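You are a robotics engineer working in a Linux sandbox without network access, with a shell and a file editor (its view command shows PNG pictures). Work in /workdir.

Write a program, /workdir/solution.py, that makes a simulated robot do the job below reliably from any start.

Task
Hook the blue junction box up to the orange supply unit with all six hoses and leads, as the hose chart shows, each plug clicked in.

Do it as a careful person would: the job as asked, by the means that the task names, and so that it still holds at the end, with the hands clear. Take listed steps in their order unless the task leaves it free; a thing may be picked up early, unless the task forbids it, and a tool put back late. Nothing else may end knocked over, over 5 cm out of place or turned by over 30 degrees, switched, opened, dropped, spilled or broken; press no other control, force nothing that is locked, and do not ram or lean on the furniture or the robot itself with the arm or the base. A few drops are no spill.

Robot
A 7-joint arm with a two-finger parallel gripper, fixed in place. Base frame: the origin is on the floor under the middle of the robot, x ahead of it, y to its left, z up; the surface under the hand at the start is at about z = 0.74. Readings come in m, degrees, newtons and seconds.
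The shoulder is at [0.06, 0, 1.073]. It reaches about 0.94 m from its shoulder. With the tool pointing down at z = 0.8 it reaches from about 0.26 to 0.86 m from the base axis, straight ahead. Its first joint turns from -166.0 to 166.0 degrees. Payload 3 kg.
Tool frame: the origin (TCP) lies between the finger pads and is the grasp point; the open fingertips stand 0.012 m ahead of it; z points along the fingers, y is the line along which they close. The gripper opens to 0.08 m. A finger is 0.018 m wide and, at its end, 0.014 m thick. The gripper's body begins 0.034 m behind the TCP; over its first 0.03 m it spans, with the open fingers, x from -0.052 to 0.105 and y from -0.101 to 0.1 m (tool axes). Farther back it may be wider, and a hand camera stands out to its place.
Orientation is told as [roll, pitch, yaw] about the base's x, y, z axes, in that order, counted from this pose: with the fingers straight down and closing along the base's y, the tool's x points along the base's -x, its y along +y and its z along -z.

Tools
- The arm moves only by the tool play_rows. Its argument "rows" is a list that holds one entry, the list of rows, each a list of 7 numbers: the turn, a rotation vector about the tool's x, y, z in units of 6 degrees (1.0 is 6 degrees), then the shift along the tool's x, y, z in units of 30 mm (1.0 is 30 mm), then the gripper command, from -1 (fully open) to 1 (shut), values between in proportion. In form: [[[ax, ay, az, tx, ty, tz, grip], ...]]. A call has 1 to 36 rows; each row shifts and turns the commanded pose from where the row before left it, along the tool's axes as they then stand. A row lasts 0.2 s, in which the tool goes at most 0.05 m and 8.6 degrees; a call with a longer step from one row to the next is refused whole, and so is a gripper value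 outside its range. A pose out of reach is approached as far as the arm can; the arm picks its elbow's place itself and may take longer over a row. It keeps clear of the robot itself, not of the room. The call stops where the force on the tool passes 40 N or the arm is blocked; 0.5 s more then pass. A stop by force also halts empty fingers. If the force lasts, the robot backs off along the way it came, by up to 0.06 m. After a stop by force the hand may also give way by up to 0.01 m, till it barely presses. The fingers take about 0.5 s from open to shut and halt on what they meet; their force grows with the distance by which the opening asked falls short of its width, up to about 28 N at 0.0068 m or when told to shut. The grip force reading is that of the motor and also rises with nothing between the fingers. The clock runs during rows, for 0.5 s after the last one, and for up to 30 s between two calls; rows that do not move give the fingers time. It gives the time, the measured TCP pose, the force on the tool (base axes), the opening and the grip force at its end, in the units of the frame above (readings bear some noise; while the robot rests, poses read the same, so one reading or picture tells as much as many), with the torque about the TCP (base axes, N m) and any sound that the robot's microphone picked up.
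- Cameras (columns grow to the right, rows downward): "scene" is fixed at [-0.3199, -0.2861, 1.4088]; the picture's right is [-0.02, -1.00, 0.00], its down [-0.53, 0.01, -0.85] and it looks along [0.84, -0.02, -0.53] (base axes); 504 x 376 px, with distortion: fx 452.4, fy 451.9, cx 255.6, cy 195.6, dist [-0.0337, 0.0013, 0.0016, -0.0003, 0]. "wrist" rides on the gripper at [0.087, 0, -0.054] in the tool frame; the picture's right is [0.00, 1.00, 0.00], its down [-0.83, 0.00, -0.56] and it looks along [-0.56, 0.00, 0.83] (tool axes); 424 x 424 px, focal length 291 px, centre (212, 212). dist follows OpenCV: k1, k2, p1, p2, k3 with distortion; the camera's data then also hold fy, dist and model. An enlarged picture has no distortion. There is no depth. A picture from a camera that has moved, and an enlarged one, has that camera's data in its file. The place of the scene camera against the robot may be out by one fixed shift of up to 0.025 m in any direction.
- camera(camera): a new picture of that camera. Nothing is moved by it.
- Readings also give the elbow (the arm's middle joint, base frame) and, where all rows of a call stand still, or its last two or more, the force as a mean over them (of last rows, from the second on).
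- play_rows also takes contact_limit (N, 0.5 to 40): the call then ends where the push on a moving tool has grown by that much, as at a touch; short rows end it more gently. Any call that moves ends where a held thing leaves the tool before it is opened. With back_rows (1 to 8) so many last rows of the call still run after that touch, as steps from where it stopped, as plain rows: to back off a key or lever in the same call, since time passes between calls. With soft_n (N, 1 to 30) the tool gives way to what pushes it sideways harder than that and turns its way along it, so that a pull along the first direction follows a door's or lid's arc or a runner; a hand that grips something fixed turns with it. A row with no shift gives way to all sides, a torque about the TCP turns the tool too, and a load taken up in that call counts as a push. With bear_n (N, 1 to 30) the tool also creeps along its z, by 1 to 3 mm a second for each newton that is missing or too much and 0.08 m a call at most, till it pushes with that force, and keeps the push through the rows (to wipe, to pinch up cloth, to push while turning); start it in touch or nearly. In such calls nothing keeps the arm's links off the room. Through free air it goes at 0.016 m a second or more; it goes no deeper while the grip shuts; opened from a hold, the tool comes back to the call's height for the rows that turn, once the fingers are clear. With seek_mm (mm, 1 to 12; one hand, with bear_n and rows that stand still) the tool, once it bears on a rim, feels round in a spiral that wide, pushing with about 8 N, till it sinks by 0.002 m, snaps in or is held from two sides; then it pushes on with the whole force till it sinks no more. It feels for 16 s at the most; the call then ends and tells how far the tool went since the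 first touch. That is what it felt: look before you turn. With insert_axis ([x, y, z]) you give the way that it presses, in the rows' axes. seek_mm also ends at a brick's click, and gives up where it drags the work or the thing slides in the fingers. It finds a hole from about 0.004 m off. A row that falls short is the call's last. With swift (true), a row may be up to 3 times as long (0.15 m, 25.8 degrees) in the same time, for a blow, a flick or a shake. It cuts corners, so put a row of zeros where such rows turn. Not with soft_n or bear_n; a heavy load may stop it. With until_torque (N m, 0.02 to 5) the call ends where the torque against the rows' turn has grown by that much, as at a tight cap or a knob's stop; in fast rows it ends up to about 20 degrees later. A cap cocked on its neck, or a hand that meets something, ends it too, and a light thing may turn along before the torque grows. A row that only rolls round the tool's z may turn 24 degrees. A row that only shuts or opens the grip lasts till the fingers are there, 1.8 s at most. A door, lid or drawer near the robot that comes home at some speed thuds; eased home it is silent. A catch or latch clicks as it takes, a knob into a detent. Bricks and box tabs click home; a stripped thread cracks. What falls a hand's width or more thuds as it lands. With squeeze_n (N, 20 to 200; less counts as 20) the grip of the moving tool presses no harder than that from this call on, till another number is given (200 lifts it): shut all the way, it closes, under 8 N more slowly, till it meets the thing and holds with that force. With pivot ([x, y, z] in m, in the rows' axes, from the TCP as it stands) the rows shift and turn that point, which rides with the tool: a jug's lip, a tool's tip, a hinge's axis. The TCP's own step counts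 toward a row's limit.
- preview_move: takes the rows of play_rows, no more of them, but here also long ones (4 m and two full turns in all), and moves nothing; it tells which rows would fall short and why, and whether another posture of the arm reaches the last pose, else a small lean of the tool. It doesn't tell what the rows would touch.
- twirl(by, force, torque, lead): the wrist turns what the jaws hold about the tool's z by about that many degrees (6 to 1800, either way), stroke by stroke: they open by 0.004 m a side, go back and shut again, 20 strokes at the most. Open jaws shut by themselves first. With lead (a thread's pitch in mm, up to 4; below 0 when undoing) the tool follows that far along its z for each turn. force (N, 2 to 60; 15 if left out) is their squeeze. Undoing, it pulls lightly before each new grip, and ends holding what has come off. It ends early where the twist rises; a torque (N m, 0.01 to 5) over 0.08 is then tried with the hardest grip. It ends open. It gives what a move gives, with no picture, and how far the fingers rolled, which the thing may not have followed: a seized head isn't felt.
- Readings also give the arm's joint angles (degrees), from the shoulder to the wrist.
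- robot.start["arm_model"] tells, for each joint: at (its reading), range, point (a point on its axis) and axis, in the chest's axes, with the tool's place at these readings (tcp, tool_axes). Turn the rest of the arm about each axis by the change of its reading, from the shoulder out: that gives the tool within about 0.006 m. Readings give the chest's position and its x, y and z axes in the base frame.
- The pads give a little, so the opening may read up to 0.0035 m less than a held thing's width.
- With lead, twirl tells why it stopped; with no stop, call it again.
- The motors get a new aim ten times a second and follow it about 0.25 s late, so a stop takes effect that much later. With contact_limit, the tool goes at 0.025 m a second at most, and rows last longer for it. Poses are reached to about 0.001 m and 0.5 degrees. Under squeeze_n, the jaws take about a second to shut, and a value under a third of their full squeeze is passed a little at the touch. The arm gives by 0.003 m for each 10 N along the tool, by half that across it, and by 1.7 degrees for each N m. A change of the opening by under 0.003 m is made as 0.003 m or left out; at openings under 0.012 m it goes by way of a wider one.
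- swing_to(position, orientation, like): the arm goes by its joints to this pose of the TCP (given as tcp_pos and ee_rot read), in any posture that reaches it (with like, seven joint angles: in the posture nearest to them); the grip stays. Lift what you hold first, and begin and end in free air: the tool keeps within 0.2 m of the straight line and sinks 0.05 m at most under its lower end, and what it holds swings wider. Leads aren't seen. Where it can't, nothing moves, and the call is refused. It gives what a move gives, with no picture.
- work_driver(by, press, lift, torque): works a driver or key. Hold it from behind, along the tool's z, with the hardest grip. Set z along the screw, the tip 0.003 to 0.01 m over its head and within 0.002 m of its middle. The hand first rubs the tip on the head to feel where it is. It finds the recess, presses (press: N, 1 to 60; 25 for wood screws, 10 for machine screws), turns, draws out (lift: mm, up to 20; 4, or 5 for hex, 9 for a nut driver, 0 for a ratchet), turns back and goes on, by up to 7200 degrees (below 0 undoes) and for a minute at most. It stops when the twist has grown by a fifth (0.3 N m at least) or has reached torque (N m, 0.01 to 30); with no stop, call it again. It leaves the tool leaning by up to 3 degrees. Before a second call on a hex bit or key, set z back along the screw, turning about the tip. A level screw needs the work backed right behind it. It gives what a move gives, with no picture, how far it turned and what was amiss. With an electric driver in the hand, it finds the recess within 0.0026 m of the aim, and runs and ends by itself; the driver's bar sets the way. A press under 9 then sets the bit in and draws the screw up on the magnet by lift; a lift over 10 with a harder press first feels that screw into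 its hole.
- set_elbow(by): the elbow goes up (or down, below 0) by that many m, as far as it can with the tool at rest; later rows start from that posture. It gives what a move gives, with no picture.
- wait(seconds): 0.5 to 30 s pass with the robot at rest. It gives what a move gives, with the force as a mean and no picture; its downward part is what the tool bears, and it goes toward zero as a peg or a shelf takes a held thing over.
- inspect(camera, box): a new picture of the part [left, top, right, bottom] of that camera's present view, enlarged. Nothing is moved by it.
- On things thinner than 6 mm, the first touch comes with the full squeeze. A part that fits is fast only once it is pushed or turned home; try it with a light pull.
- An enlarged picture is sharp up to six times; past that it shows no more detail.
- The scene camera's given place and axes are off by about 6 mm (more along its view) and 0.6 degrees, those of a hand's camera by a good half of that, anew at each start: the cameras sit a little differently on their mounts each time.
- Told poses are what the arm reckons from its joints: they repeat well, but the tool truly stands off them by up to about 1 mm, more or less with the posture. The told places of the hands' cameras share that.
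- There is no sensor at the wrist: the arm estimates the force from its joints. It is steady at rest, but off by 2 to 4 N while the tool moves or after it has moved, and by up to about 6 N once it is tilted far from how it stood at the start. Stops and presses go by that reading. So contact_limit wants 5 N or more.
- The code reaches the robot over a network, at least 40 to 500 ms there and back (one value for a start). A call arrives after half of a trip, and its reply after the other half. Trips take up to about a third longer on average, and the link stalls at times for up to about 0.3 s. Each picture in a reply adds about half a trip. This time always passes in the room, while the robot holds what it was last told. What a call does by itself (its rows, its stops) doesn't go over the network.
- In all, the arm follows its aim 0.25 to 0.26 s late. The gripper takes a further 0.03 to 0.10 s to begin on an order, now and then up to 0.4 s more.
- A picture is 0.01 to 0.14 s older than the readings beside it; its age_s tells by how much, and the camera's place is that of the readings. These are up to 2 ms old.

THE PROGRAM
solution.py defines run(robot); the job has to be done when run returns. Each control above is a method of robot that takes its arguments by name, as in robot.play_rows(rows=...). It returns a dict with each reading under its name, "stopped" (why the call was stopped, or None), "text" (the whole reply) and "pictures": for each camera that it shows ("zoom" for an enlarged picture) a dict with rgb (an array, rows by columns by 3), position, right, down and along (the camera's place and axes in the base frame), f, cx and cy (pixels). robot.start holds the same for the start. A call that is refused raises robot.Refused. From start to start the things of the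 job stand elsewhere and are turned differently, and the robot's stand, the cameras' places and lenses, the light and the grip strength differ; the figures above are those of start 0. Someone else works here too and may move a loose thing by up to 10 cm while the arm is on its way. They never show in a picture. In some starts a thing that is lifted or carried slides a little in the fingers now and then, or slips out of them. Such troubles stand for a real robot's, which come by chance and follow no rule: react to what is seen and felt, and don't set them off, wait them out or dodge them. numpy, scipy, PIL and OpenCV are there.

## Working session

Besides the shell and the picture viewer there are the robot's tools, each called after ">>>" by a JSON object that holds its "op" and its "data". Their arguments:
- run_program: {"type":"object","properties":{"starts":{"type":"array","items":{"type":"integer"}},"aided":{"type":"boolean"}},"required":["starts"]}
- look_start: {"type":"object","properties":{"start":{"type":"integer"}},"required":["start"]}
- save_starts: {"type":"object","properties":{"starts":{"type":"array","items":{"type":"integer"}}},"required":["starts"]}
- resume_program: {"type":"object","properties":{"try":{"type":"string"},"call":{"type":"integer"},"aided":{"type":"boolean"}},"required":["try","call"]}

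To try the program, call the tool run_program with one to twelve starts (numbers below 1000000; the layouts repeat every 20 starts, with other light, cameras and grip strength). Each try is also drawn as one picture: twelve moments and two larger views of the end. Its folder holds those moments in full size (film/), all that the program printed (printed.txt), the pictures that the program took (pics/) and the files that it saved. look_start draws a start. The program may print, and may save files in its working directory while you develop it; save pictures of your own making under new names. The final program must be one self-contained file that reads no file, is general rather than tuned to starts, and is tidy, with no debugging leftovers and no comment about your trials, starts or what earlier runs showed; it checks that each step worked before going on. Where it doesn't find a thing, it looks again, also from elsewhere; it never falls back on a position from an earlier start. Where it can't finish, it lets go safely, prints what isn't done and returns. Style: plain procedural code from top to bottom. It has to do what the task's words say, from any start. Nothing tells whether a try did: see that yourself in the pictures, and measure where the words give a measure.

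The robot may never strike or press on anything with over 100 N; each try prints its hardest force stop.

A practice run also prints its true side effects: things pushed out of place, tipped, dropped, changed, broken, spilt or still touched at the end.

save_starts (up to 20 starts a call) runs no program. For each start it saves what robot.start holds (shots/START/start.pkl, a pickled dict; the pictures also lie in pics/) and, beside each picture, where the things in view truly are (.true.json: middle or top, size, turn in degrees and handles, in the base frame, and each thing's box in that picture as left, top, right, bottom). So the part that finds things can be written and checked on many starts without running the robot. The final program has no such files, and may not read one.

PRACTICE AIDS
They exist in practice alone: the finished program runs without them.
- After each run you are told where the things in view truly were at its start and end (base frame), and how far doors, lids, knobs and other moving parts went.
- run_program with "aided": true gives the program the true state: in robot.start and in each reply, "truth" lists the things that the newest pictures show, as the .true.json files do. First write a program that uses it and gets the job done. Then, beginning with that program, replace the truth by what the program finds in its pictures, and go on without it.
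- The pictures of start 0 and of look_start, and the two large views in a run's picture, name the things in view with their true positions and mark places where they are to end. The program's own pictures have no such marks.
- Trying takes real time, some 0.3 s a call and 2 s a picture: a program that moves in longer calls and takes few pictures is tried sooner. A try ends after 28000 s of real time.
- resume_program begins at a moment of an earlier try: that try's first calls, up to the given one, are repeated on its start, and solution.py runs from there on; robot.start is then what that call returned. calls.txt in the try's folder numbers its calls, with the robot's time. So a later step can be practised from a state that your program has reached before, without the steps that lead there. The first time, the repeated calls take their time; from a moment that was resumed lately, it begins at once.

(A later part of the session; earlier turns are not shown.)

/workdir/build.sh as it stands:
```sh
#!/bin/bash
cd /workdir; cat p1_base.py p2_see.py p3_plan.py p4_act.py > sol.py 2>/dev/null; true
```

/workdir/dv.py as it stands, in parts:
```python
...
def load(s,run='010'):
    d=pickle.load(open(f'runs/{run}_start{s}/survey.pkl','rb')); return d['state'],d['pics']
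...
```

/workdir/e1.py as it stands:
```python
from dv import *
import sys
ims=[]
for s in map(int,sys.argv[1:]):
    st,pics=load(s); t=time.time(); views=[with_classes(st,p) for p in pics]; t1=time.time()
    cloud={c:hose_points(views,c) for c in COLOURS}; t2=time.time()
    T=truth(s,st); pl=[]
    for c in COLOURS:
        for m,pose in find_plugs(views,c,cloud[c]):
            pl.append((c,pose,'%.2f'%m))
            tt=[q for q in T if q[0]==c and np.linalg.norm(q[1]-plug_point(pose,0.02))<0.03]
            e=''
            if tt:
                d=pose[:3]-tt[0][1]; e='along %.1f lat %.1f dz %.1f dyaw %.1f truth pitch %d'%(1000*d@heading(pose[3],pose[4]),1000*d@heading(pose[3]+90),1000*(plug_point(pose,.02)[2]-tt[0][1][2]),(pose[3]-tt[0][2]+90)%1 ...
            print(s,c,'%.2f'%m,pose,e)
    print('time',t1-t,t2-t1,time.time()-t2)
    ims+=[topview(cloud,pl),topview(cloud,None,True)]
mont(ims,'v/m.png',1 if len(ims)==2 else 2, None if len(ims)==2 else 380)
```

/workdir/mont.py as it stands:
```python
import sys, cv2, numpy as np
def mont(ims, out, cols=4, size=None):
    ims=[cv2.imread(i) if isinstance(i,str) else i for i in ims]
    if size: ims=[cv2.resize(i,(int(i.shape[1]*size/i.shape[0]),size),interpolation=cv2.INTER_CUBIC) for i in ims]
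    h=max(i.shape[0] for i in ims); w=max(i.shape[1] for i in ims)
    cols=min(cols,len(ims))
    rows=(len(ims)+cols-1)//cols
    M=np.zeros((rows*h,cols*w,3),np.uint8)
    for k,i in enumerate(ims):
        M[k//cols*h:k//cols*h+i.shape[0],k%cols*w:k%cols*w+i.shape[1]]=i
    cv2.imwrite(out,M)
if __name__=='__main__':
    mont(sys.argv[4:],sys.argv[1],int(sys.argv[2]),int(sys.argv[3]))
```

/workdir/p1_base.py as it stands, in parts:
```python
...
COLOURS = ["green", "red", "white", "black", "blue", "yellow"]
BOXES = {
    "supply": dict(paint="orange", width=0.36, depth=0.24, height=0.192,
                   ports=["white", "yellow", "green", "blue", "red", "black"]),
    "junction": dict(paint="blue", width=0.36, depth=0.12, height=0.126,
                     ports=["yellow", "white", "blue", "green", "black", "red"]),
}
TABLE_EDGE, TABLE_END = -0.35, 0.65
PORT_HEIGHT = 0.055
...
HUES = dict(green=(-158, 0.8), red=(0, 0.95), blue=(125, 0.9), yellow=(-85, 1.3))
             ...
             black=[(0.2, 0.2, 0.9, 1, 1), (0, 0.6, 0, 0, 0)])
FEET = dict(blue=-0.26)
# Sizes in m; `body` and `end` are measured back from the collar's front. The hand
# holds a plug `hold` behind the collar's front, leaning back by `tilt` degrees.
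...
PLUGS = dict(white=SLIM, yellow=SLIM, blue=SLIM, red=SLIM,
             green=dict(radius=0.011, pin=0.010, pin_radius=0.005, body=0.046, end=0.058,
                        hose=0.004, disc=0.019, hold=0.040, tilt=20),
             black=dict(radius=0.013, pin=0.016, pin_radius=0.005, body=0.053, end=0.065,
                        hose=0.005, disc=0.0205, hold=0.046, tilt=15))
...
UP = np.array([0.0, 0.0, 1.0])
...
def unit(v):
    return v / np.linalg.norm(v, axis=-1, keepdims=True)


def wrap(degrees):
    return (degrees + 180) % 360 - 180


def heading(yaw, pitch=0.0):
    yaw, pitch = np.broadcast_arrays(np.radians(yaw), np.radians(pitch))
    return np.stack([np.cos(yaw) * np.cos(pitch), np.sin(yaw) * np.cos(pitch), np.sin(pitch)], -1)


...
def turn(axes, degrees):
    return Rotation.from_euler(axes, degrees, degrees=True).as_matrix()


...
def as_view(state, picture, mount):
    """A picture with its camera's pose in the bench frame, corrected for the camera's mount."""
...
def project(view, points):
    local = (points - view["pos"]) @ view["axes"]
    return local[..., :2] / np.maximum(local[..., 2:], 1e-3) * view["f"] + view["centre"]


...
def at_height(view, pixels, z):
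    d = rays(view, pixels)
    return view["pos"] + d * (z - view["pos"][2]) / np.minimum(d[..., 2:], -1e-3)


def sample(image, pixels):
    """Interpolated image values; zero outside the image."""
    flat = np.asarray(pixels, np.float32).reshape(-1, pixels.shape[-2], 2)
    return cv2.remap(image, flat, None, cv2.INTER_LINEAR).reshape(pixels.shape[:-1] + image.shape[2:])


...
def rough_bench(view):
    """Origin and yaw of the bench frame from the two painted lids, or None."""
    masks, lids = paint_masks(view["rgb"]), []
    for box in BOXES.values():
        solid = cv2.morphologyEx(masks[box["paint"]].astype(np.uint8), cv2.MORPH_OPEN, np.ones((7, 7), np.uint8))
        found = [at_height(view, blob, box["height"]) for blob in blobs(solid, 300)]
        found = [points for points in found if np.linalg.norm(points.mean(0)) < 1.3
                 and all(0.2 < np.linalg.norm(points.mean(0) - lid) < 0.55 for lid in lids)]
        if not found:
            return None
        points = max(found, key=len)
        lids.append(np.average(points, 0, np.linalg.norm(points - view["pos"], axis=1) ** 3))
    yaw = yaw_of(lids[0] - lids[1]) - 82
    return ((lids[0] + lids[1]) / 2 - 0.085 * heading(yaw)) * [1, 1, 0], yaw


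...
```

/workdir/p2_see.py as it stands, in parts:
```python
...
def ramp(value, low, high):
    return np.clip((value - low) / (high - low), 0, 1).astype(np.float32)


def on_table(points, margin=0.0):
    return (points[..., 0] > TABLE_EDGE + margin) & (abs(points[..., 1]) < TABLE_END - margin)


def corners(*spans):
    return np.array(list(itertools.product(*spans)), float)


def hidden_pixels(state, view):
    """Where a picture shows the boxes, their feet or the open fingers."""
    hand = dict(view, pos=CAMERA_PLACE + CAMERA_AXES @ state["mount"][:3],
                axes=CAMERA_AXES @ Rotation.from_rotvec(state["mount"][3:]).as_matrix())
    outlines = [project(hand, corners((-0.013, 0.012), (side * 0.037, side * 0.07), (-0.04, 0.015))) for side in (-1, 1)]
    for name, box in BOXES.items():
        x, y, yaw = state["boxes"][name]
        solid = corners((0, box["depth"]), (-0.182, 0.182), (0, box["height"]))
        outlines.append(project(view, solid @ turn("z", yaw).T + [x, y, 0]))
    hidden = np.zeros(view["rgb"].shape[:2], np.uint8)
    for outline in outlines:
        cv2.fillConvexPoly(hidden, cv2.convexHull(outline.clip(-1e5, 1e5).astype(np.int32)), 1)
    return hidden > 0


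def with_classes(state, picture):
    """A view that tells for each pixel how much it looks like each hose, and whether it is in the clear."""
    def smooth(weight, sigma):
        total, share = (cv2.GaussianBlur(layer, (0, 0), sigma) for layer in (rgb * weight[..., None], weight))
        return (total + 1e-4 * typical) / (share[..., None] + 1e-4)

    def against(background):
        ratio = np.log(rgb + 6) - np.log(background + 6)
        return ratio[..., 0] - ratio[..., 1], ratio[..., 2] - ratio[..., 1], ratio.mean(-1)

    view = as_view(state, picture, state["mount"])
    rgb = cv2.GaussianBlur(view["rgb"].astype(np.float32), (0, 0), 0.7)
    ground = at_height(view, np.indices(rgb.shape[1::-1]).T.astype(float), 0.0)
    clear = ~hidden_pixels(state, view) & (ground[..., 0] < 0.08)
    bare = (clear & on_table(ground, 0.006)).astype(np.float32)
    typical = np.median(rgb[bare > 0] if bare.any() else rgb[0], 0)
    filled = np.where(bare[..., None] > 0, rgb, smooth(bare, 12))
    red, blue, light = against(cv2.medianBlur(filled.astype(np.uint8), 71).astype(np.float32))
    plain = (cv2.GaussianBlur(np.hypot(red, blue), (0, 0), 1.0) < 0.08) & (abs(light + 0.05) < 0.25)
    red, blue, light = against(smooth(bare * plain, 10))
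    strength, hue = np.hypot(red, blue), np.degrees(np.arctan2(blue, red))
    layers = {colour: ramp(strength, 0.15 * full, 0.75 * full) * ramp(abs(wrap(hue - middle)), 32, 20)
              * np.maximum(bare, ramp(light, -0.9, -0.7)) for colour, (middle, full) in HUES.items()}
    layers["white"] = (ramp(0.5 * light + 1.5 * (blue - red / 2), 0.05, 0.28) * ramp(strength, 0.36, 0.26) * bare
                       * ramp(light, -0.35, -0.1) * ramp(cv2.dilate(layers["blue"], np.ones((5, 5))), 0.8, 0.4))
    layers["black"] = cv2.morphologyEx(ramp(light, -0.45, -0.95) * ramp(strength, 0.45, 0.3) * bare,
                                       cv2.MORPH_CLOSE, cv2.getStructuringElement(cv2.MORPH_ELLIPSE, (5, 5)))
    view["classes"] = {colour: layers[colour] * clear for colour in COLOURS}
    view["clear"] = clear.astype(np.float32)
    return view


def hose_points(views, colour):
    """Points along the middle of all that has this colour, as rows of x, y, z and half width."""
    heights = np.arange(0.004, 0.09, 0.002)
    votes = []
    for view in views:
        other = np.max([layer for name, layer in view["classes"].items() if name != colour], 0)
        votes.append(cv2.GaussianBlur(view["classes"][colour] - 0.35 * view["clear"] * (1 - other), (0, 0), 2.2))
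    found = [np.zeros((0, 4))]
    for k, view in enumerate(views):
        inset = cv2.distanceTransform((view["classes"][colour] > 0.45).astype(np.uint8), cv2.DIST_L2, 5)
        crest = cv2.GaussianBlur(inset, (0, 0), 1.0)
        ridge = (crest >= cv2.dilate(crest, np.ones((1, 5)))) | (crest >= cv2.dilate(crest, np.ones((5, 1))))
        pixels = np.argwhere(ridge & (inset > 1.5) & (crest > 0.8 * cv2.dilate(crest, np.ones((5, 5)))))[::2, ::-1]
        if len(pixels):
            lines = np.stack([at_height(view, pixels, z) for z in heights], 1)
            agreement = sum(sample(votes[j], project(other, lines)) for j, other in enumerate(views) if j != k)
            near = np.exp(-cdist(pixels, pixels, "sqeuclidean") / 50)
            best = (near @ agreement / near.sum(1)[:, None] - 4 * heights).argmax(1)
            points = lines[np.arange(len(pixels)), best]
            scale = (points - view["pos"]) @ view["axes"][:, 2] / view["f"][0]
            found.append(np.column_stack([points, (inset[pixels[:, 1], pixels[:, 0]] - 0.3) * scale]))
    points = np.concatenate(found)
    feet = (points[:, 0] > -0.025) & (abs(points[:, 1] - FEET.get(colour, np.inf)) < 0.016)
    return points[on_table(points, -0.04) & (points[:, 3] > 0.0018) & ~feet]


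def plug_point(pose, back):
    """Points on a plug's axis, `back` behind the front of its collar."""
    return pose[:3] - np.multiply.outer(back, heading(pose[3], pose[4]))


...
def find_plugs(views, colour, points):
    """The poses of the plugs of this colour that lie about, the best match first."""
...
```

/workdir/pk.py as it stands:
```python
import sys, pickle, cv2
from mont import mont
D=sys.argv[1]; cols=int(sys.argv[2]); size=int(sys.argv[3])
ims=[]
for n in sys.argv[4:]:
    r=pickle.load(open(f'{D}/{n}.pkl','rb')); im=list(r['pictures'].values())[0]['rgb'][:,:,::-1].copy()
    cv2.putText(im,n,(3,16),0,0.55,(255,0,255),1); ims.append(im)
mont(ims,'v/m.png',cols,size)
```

View /workdir/v/m.png

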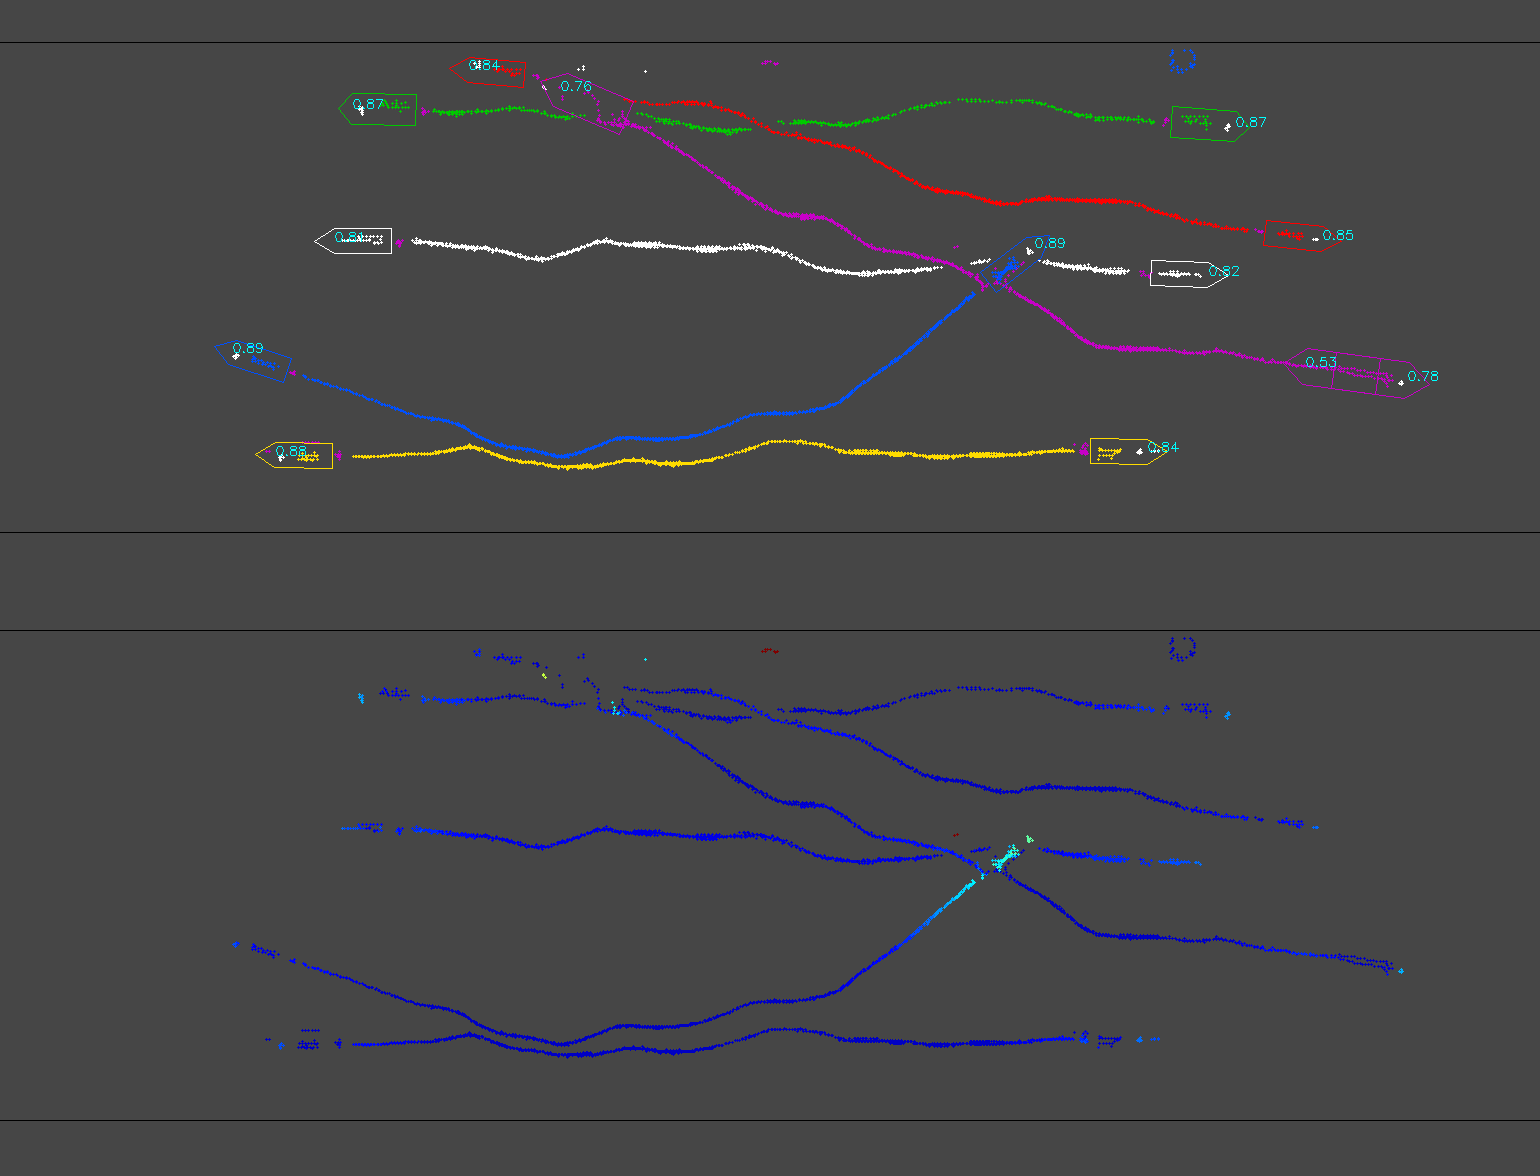

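```bash
cd /workdir; python3 pk.py runs/006_start6 4 424 a1 a2 a3 a4 a5 a6 a7 a8; ls runs/006_start6/pics | head -30 | tr '\n' ' '; for s in 20 2 3 5 27 9 11 12 18; do python3 e1.py $s | grep -v time; done > v/e1.txt;  python3 pk.py runs/006_start6 4 424 a1 a2 a3 a4 a5 a6 a7 a8; python3 - <<'E'
import re,numpy as np
rows={}
for l in open('/workdir/v/e1.txt'):
    m=re.match(r'(\d+) (\w+) ([-\d.]+) \[(.*)\] ?(.*)',l)
    s,c,sc,pose,rest=m.groups(); pose=np.array(pose.split(),float)
    if rest:
        v=[float(x) for x in re.findall(r'-?\d+\.?\d*',rest)]
        rows.setdefault(c,[]).append([float(sc)]+v[:4]+[pose[4] if abs(v[4])<2 else np.nan])
        if float(sc)<0.75 or abs(v[4])>1 or abs(pose[4])>6: print(l.strip())
    elif c!='black' or float(sc)<0.72: print(l.strip())
np.set_printoptions(precision=2,suppress=True)
for c,r in rows.items(): print(c,len(r),np.nanmean(r,0),np.nanstd(r,0))
E
```

```text
000_scene.json 000_scene.png 000_wrist.json 000_wrist.png 002_wrist.json 002_wrist.png 005_wrist.json 005_wrist.png 007_wrist.json 007_wrist.png 009_wrist.json 009_wrist.png 010_scene.json 010_scene.png 013_wrist.json 013_wrist.png 014_scene.json 014_scene.png 015_zoom.json 015_zoom.png 017_zoom.json 017_zoom.png 034_wrist.json 034_wrist.png 035_scene.json 035_scene.png 040_scene.json 040_scene.png 043_wrist.json 043_wrist.png 20 green 0.91 [ -0.0326   0.2613   0.0222 102.4178  11.5572] along 26.9 lat 0.0 dz 2.0 dyaw -0.6 truth pitch 2
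20 red 0.91 [-0.0119  0.3667  0.0157 86.5561 14.1092] along 22.5 lat 1.1 dz 2.6 dyaw 7.6 truth pitch 0
3 white 0.86 [ -0.242   -0.2119   0.0114 222.2327  -1.6041] along 20.2 lat -0.9 dz 1.5 dyaw 9.3 truth pitch -4
5 green 0.92 [ -0.0317  -0.2765   0.017  267.596   10.211 ] along 25.4 lat -1.0 dz 3.8 dyaw -5.4 truth pitch 0
27 white 0.84 [-0.1291  0.3612  0.0056 92.2783  6.0344] along 25.1 lat -3.4 dz -5.8 dyaw 4.4 truth pitch 0
27 blue 0.88 [-0.2461  0.3129  0.0082 93.4511  8.9542] along 21.9 lat -0.7 dz -4.2 dyaw 3.5 truth pitch 0
9 green 0.89 [-0.0192  0.1964  0.0153 92.7172  7.6286] along 24.1 lat 1.1 dz 1.1 dyaw 9.7 truth pitch -2
9 black 0.45 [-0.2005 -0.171   0.0089 91.1777  0.1693]
11 green 0.90 [-0.0546  0.2148  0.0143 94.8428  7.225 ] along 24.9 lat -0.4 dz 1.3 dyaw 1.9 truth pitch 0
12 green 0.91 [-0.0351  0.2599  0.0161 92.7687 10.1641] along 25.2 lat 0.1 dz 2.2 dyaw 4.8 truth pitch 0
18 green 0.93 [ -0.0311  -0.3654   0.0134 269.1661   6.1576] along 23.8 lat 0.1 dz 0.3 dyaw -2.8 truth pitch 0
18 white 0.83 [ -0.164   -0.2202   0.0088 251.7774  -4.8303] along 20.5 lat -0.4 dz 0.6 dyaw 9.8 truth pitch -4
green 18 [ 0.9  24.78  0.32  0.31  0.72  3.85] [0.02 1.07 0.74 1.5  3.12 3.44]
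red 18 [ 0.89 20.33 -0.13 -0.19  0.62  2.71] [0.02 1.19 0.97 1.42 2.13 3.26]
white 18 [ 0.83 21.21 -0.07  1.51  2.33  1.9 ] [0.01 1.68 1.08 1.9  2.76 2.34]
blue 18 [ 0.91 20.33 -0.09 -0.02 -0.07  2.43] [0.01 1.08 0.58 1.12 0.94 1.85]
yellow 18 [ 0.89 20.33  0.1  -0.55 -0.43  1.54] [0.02 0.76 0.44 1.24 0.43 1.99]
```

View /workdir/v/m.png

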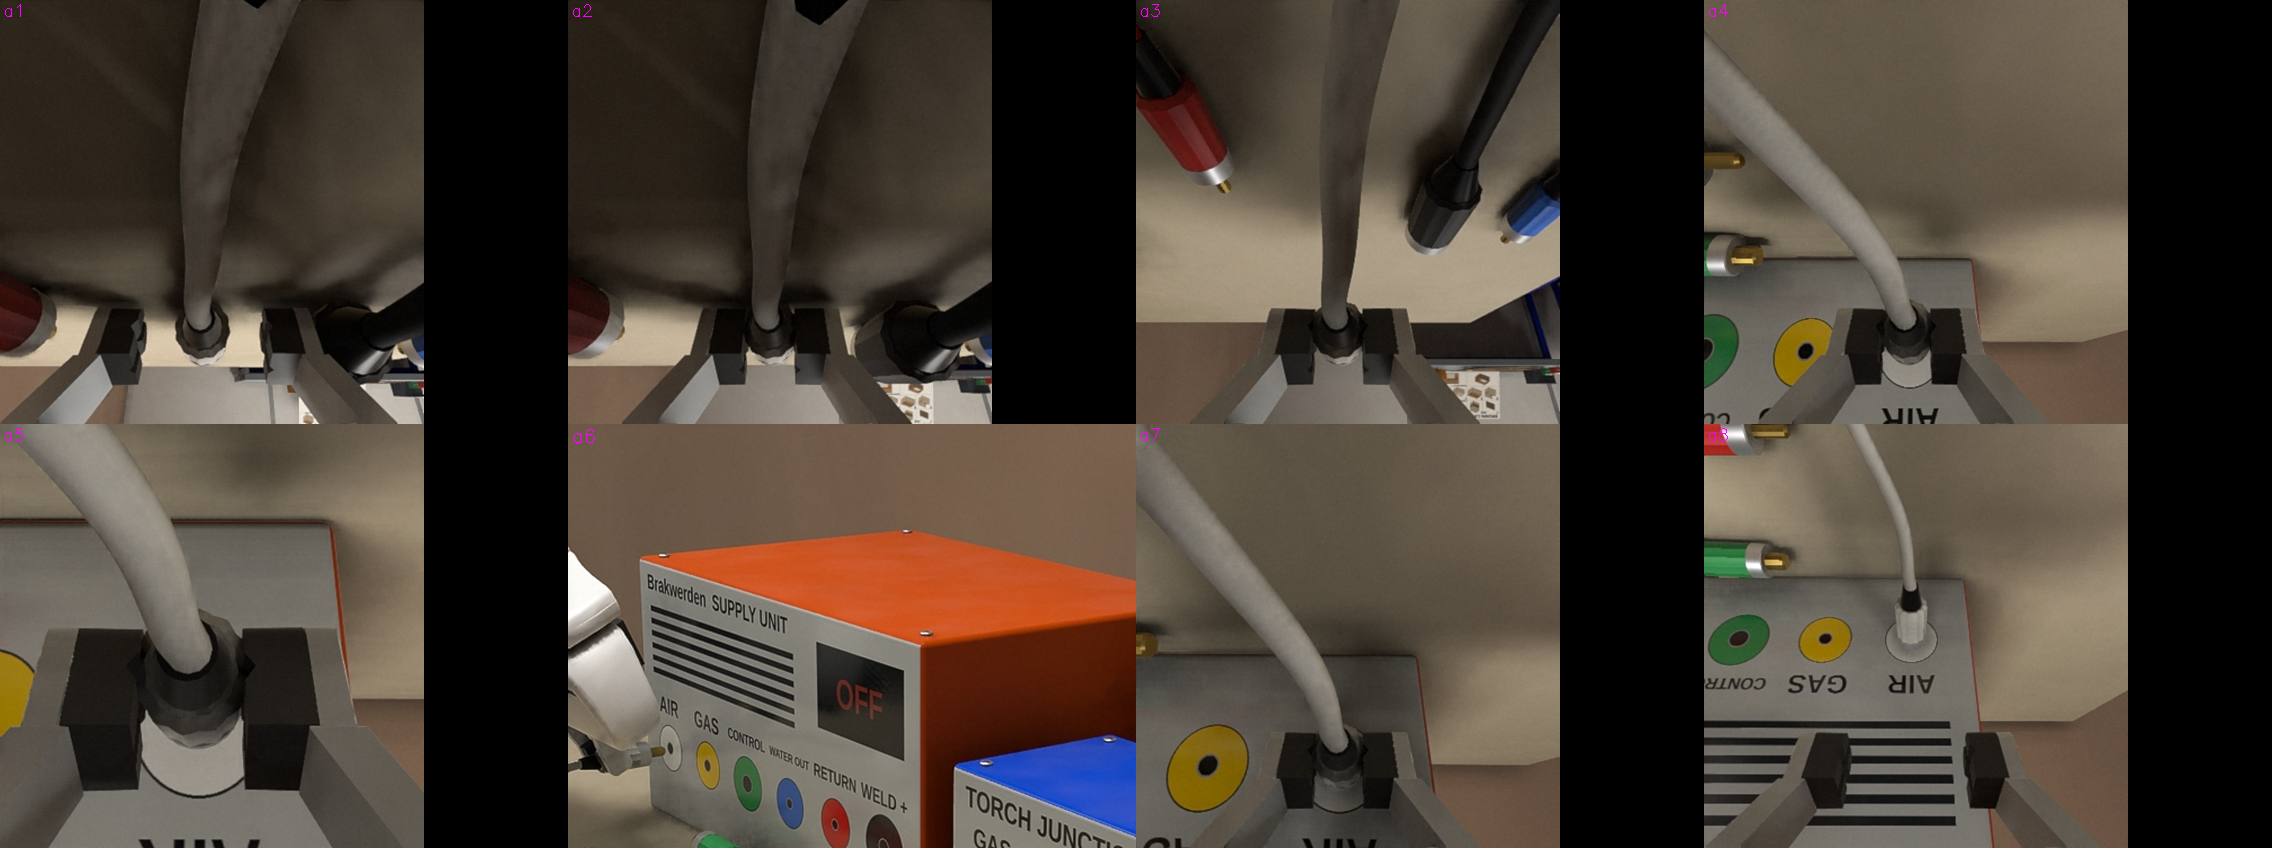

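```bash
cd /workdir
python3 - <<'E'
from dv import *
# hose lengths and feet
for s in (20,2,12,18,11):
    st,pics=load(s); views=[with_classes(st,p) for p in pics]
    FEET.clear()
    P=hose_points(views,'blue'); q=P[(P[:,0]>-0.03)]
    print(s,'blue foot',q[:,:2].min(0),q[:,:2].max(0))
    for c in ('yellow','green','black'):
        P=hose_points(views,c); pl=find_plugs(views,c,P)[:2]
        e=sorted([plug_point(p,PLUGS[c]['end']) for m,p in pl],key=lambda p:p[1])
        ys=np.linspace(e[0][1],e[1][1],40)
        w=np.exp(-((P[None,:,1]-ys[:,None])/0.004)**2)*(P[None,:,0]<-0.005)*(abs(P[None,:,0]-np.interp(ys,[e[0][1],e[1][1]],[e[0][0],e[1][0]])[:,None])<0.04)+1e-12
        xs=w@P[:,0]/w.sum(1)
        print('  ',c,np.linalg.norm(e[0]-e[1]).round(3),np.hypot(np.diff(xs),np.diff(ys)).sum().round(3))
E
```

```text
20 blue foot [-0.0167 -0.3036] [-0.0055 -0.2858]
   yellow 0.517 0.523
   green 0.517 0.524Traceback (most recent call last):
  File "<stdin>", line 11, in <module>
IndexError: list index out of range
```

```bash
cd /workdir; python3 - <<'E'
from dv import *
ims=[]
for s in (20,2,12,18,11,3):
    st,pics=load(s); views=[with_classes(st,p) for p in pics]
    for k,y0 in ((1,0.1),(2,-0.295)):
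        g=np.stack(np.meshgrid(np.linspace(y0+0.04,y0-0.04,160),np.linspace(0.01,-0.05,120)),-1)[...,::-1]
        g=np.concatenate([g,np.full(g.shape[:2]+(1,),0.002)],-1)
        ims.append(sample(views[k]['rgb'],project(views[k],g))[:,:,::-1])
st,pics=load(20); views=[with_classes(st,p) for p in pics]
for v in views[:3]:
    ims.append(cv2.cvtColor((v['classes']['black']*255).astype(np.uint8),cv2.COLOR_GRAY2BGR)[90:210,140:300])
mont(ims,'v/m.png',6,240)
E
```

```text
(no output)
```

View /workdir/v/m.png

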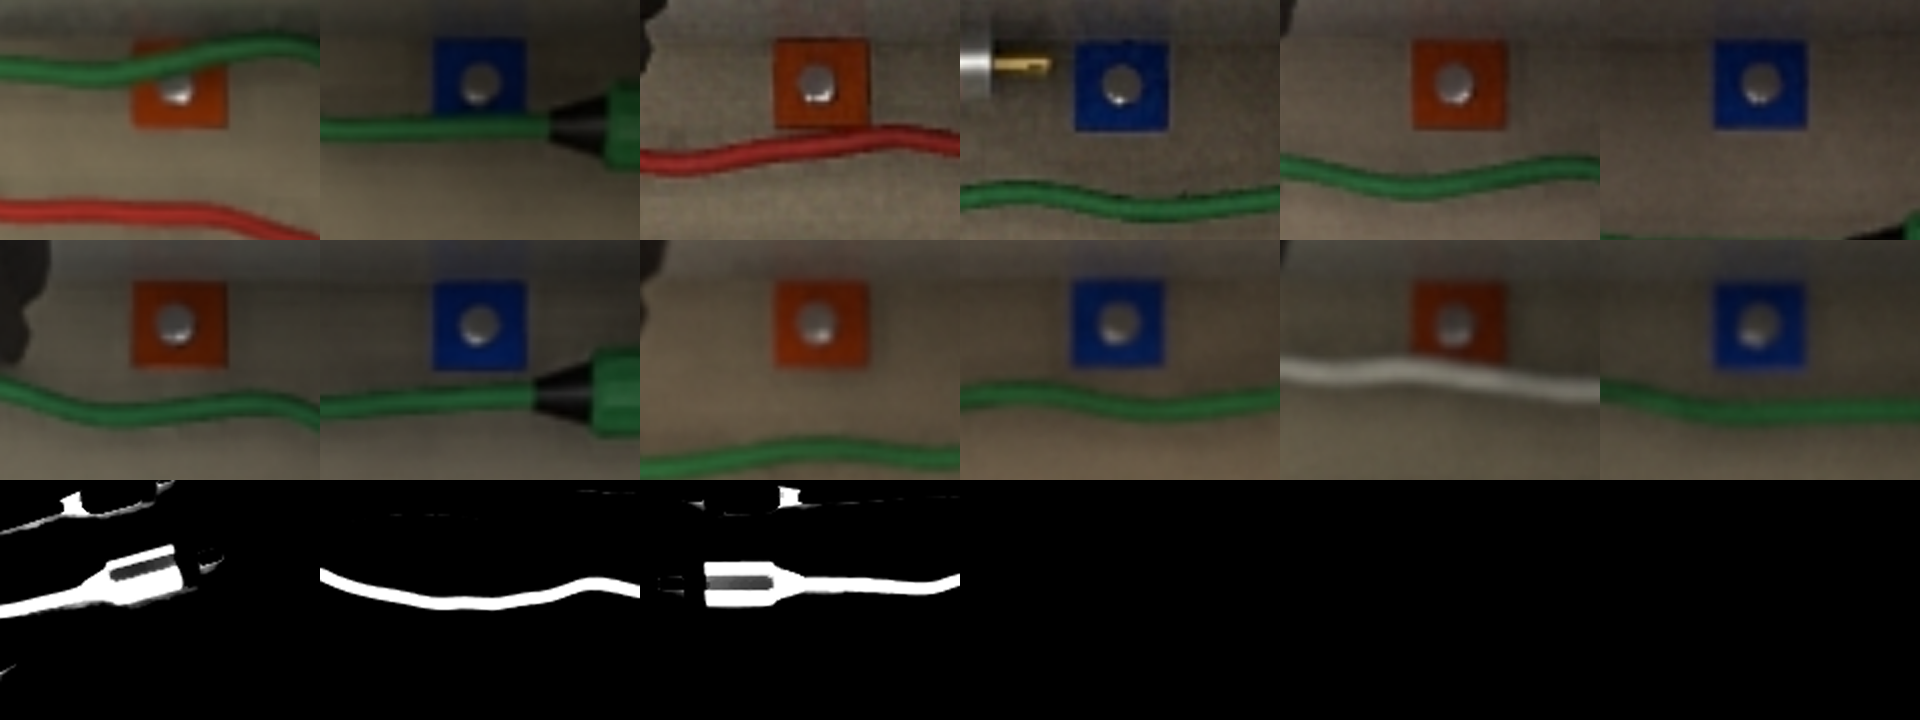

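```bash
cd /workdir; python3 - <<'E'
s=open('p2_see.py').read()
a=s.index('def with_classes'); b=s.index('def hose_points')
s=s[:a]+'''def with_classes(state, picture):
    """A view that tells for each pixel how much it looks like each hose, and whether it is in the clear."""
    def smooth(weight, reach):
        total, share = (cv2.GaussianBlur(layer, (0, 0), reach * scale) for layer in (rgb * weight[..., None], weight))
        return (total + 1e-4 * typical) / (share[..., None] + 1e-4)

    def against(background):
        ratio = np.log(rgb + 6) - np.log(background + 6)
        return ratio[..., 0] - ratio[..., 1], ratio[..., 2] - ratio[..., 1], ratio.mean(-1)

    view = as_view(state, picture, state["mount"])
    scale = view["f"][0] / np.clip(view["pos"][2] * 1.15, 0.2, 0.5)
    rgb = cv2.GaussianBlur(view["rgb"].astype(np.float32), (0, 0), 0.7)
    ground = at_height(view, np.indices(rgb.shape[1::-1]).T.astype(float), 0.0)
    clear = ~hidden_pixels(state, view) & (ground[..., 0] < 0.08)
    bare = (clear & on_table(ground, 0.006)).astype(np.float32)
    typical = np.median(rgb[bare > 0] if bare.any() else rgb[0], 0)
    filled = np.where(bare[..., None] > 0, rgb, smooth(bare, 0.015)).astype(np.uint8)
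    red, blue, light = against(cv2.medianBlur(filled, int(0.05 * scale) * 2 + 1).astype(np.float32))
    plain = (cv2.GaussianBlur(np.hypot(red, blue), (0, 0), 1.0) < 0.08) & (abs(light + 0.05) < 0.25)
    red, blue, light = against(smooth(bare * plain, 0.013))
    strength, hue, cool = np.hypot(red, blue), np.degrees(np.arctan2(blue, red)), blue - red / 2
    layers = {colour: ramp(strength, 0.15 * full, 0.75 * full) * ramp(abs(wrap(hue - middle)), 32, 20)
              * np.maximum(bare, ramp(light, -0.9, -0.7)) for colour, (middle, full) in HUES.items()}
    black = ramp(light, -0.45, -0.95) * ramp(strength, 0.45, 0.3) * bare
    closed = cv2.morphologyEx(black, cv2.MORPH_CLOSE, disc(0.007 * scale))
    layers["black"] = np.maximum(black, closed * ramp(cool, 0.03, 0.09) * ramp(strength, 0.45, 0.3) * ramp(light, 0.2, 0))
    layers["white"] = (ramp(0.5 * light + 1.5 * cool, 0.05, 0.28) * ramp(strength, 0.36, 0.26) * ramp(light, -0.35, -0.1)
                       * ramp(cv2.dilate(layers["blue"], disc(2)), 0.8, 0.4) * (1 - layers["black"]) * bare)
    view["classes"] = {colour: layers[colour] * clear for colour in COLOURS}
    view["clear"] = clear.astype(np.float32)
    return view


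'''+s[b:]
s=s.replace('''def hidden_pixels''','''def disc(radius):
    across = np.arange(-int(radius), int(radius) + 1)
    return (np.hypot(across, across[:, None]) <= radius).astype(np.uint8)


def box_part(state, name, *spans):
    x, y, yaw = state["boxes"][name]
    return corners(*spans) @ turn("z", yaw).T + [x, y, 0]


def hidden_pixels''')
s=s.replace('''"""Where a picture shows the boxes, their feet or the open fingers."""''','''"""Where a picture shows the boxes or the open fingers."""''')
s=s.replace('''    for name, box in BOXES.items():
        x, y, yaw = state["boxes"][name]
        solid = corners((0, box["depth"]), (-0.182, 0.182), (0, box["height"]))
        outlines.append(project(view, solid @ turn("z", yaw).T + [x, y, 0]))
''','''    outlines += [project(view, box_part(state, name, *box["spans"])) for name, box in BOXES.items()]
''')
a=s.index('            best = (near @'); b=s.index('def plug_point')
s=s[:a]+'''            agreement = near @ agreement / near.sum(1)[:, None]
            best = np.arange(len(pixels)), (agreement - 4 * heights).argmax(1)
            scale = (lines[best] - view["pos"]) @ view["axes"][:, 2] / view["f"][0]
            width = (inset[pixels[:, 1], pixels[:, 0]] - 0.3) * scale
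            confirmed = agreement[best] > np.where(lines[best][:, 2] > 0.014, 0.2, -0.1)
            found.append(np.column_stack([lines[best], width])[confirmed])
    points = np.concatenate(found)
    keep = on_table(points, -0.04) & (points[:, 3] > (0.003 if colour == "black" else 0.002))
    if colour == "blue":
        keep &= abs(points[:, :2] - box_part(state, "junction", *FOOT).mean(0)[:2]).max(1) > 0.014
    points = points[keep]
    return points[np.sum(cdist(points[:, :3], points[:, :3]) < 0.008, 1) >= 4]


'''+s[b:]
s=s.replace('def hose_points(views, colour)','def hose_points(state, views, colour)')
s+='''

def trace_hose(points, colour, pose):
    """The hose behind a plug, as points 0.01 m apart, as far as it can be followed."""
    path, way, lost = [plug_point(pose, PLUGS[colour]["end"])], -heading(pose[3]), 0
    while len(path) < 53 and lost < 5:
        offsets = points[:, :3] - path[-1]
        along, across = offsets @ way, offsets @ np.cross(UP, way)
        weight = np.exp(-((along - 0.012) / 0.007) ** 2 - (across / (0.003 + 0.003 * lost + 0.3 * abs(along))) ** 2
                        - (offsets[:, 2] / 0.015) ** 2)
        lost = lost + 1 if weight.sum() < 0.7 else 0
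        step = way if lost else unit(weight @ offsets)
        path.append(path[-1] + 0.01 * step)
        way = unit((way + 2 * step) * [1, 1, 0])
    return np.array(path[:max(len(path) - lost, 2)])
'''
open('p2_see.py','w').write(s)
s=open('p1_base.py').read()
s=s.replace('FEET = dict(blue=-0.26)\n','')
s=s.replace('''dict(paint="orange", width=0.36, depth=0.24, height=0.192,''','''dict(paint="orange", spans=((0, 0.24), (-0.182, 0.182), (0, 0.192)),''')
s=s.replace('''dict(paint="blue", width=0.36, depth=0.12, height=0.126,''','''dict(paint="blue", spans=((0, 0.12), (-0.182, 0.182), (0, 0.126)),''')
s=s.replace('box["height"]','box["spans"][2][1]')
s=s.replace('TABLE_EDGE, TABLE_END','FOOT = (-0.022, 0), (-0.112, -0.088), (0, 0.007)\nTABLE_EDGE, TABLE_END',1)
open('p1_base.py','w').write(s)
s=open('e1.py').read().replace('hose_points(views,c)','hose_points(st,views,c)')
open('e1.py','w').write(s)
E
./build.sh; cat > e1s.sh <<'E'
for s in 20 2 3 5 27 9 11 12 15 18; do python3 e1.py $s | grep -v time; done > v/e1.txt; python3 - <<'F'
import re,numpy as np
rows={};cnt={}
for l in open('/workdir/v/e1.txt'):
    m=re.match(r'(\d+) (\w+) ([-\d.]+) \[(.*)\] ?(.*)',l)
    s,c,sc,pose,rest=m.groups(); pose=np.array(pose.split(),float)
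    cnt.setdefault((s,c),[]).append(float(sc))
    if rest:
        v=[float(x) for x in re.findall(r'-?\d+\.?\d*',rest)]
        rows.setdefault(c,[]).append([float(sc)]+v[:4]+[pose[4] if abs(v[4])<2 else np.nan])
    elif c=='black': rows.setdefault('blk',[]).append([float(sc),0,0,pose[2]*1000,0,pose[4]])
print(len(cnt),{k:v for k,v in cnt.items() if len(v)!=2 or min(v)<0.78})
np.set_printoptions(precision=2,suppress=True)
for c,r in rows.items(): print(c,len(r),np.nanmean(r,0),np.nanstd(r,0))
F
E
bash e1s.sh; python3 e1.py 20 5 9 2 >/dev/null
```

```text
60 {('15', 'black'): [0.78, 0.76, 0.54]}
green 20 [ 0.9  24.73  0.35  0.29  0.7   3.82] [0.02 1.05 0.72 1.48 3.01 3.36]
red 20 [ 0.88 20.35 -0.04 -0.1   0.67  2.72] [0.02 1.17 1.   1.39 2.12 3.28]
white 20 [ 0.83 21.23 -0.07  1.57  2.01  1.68] [0.01 1.61 1.07 1.96 2.63 1.97]
blk 21 [ 0.82  0.    0.   12.15  0.    3.98] [0.07 0.   0.   3.85 0.   5.06]
blue 20 [ 0.91 20.27 -0.11 -0.11 -0.32  2.34] [0.01 1.04 0.55 1.11 1.47 1.79]
yellow 20 [ 0.89 20.34  0.07 -0.52 -0.41  1.66] [0.02 0.73 0.46 1.16 0.42 1.98]
```

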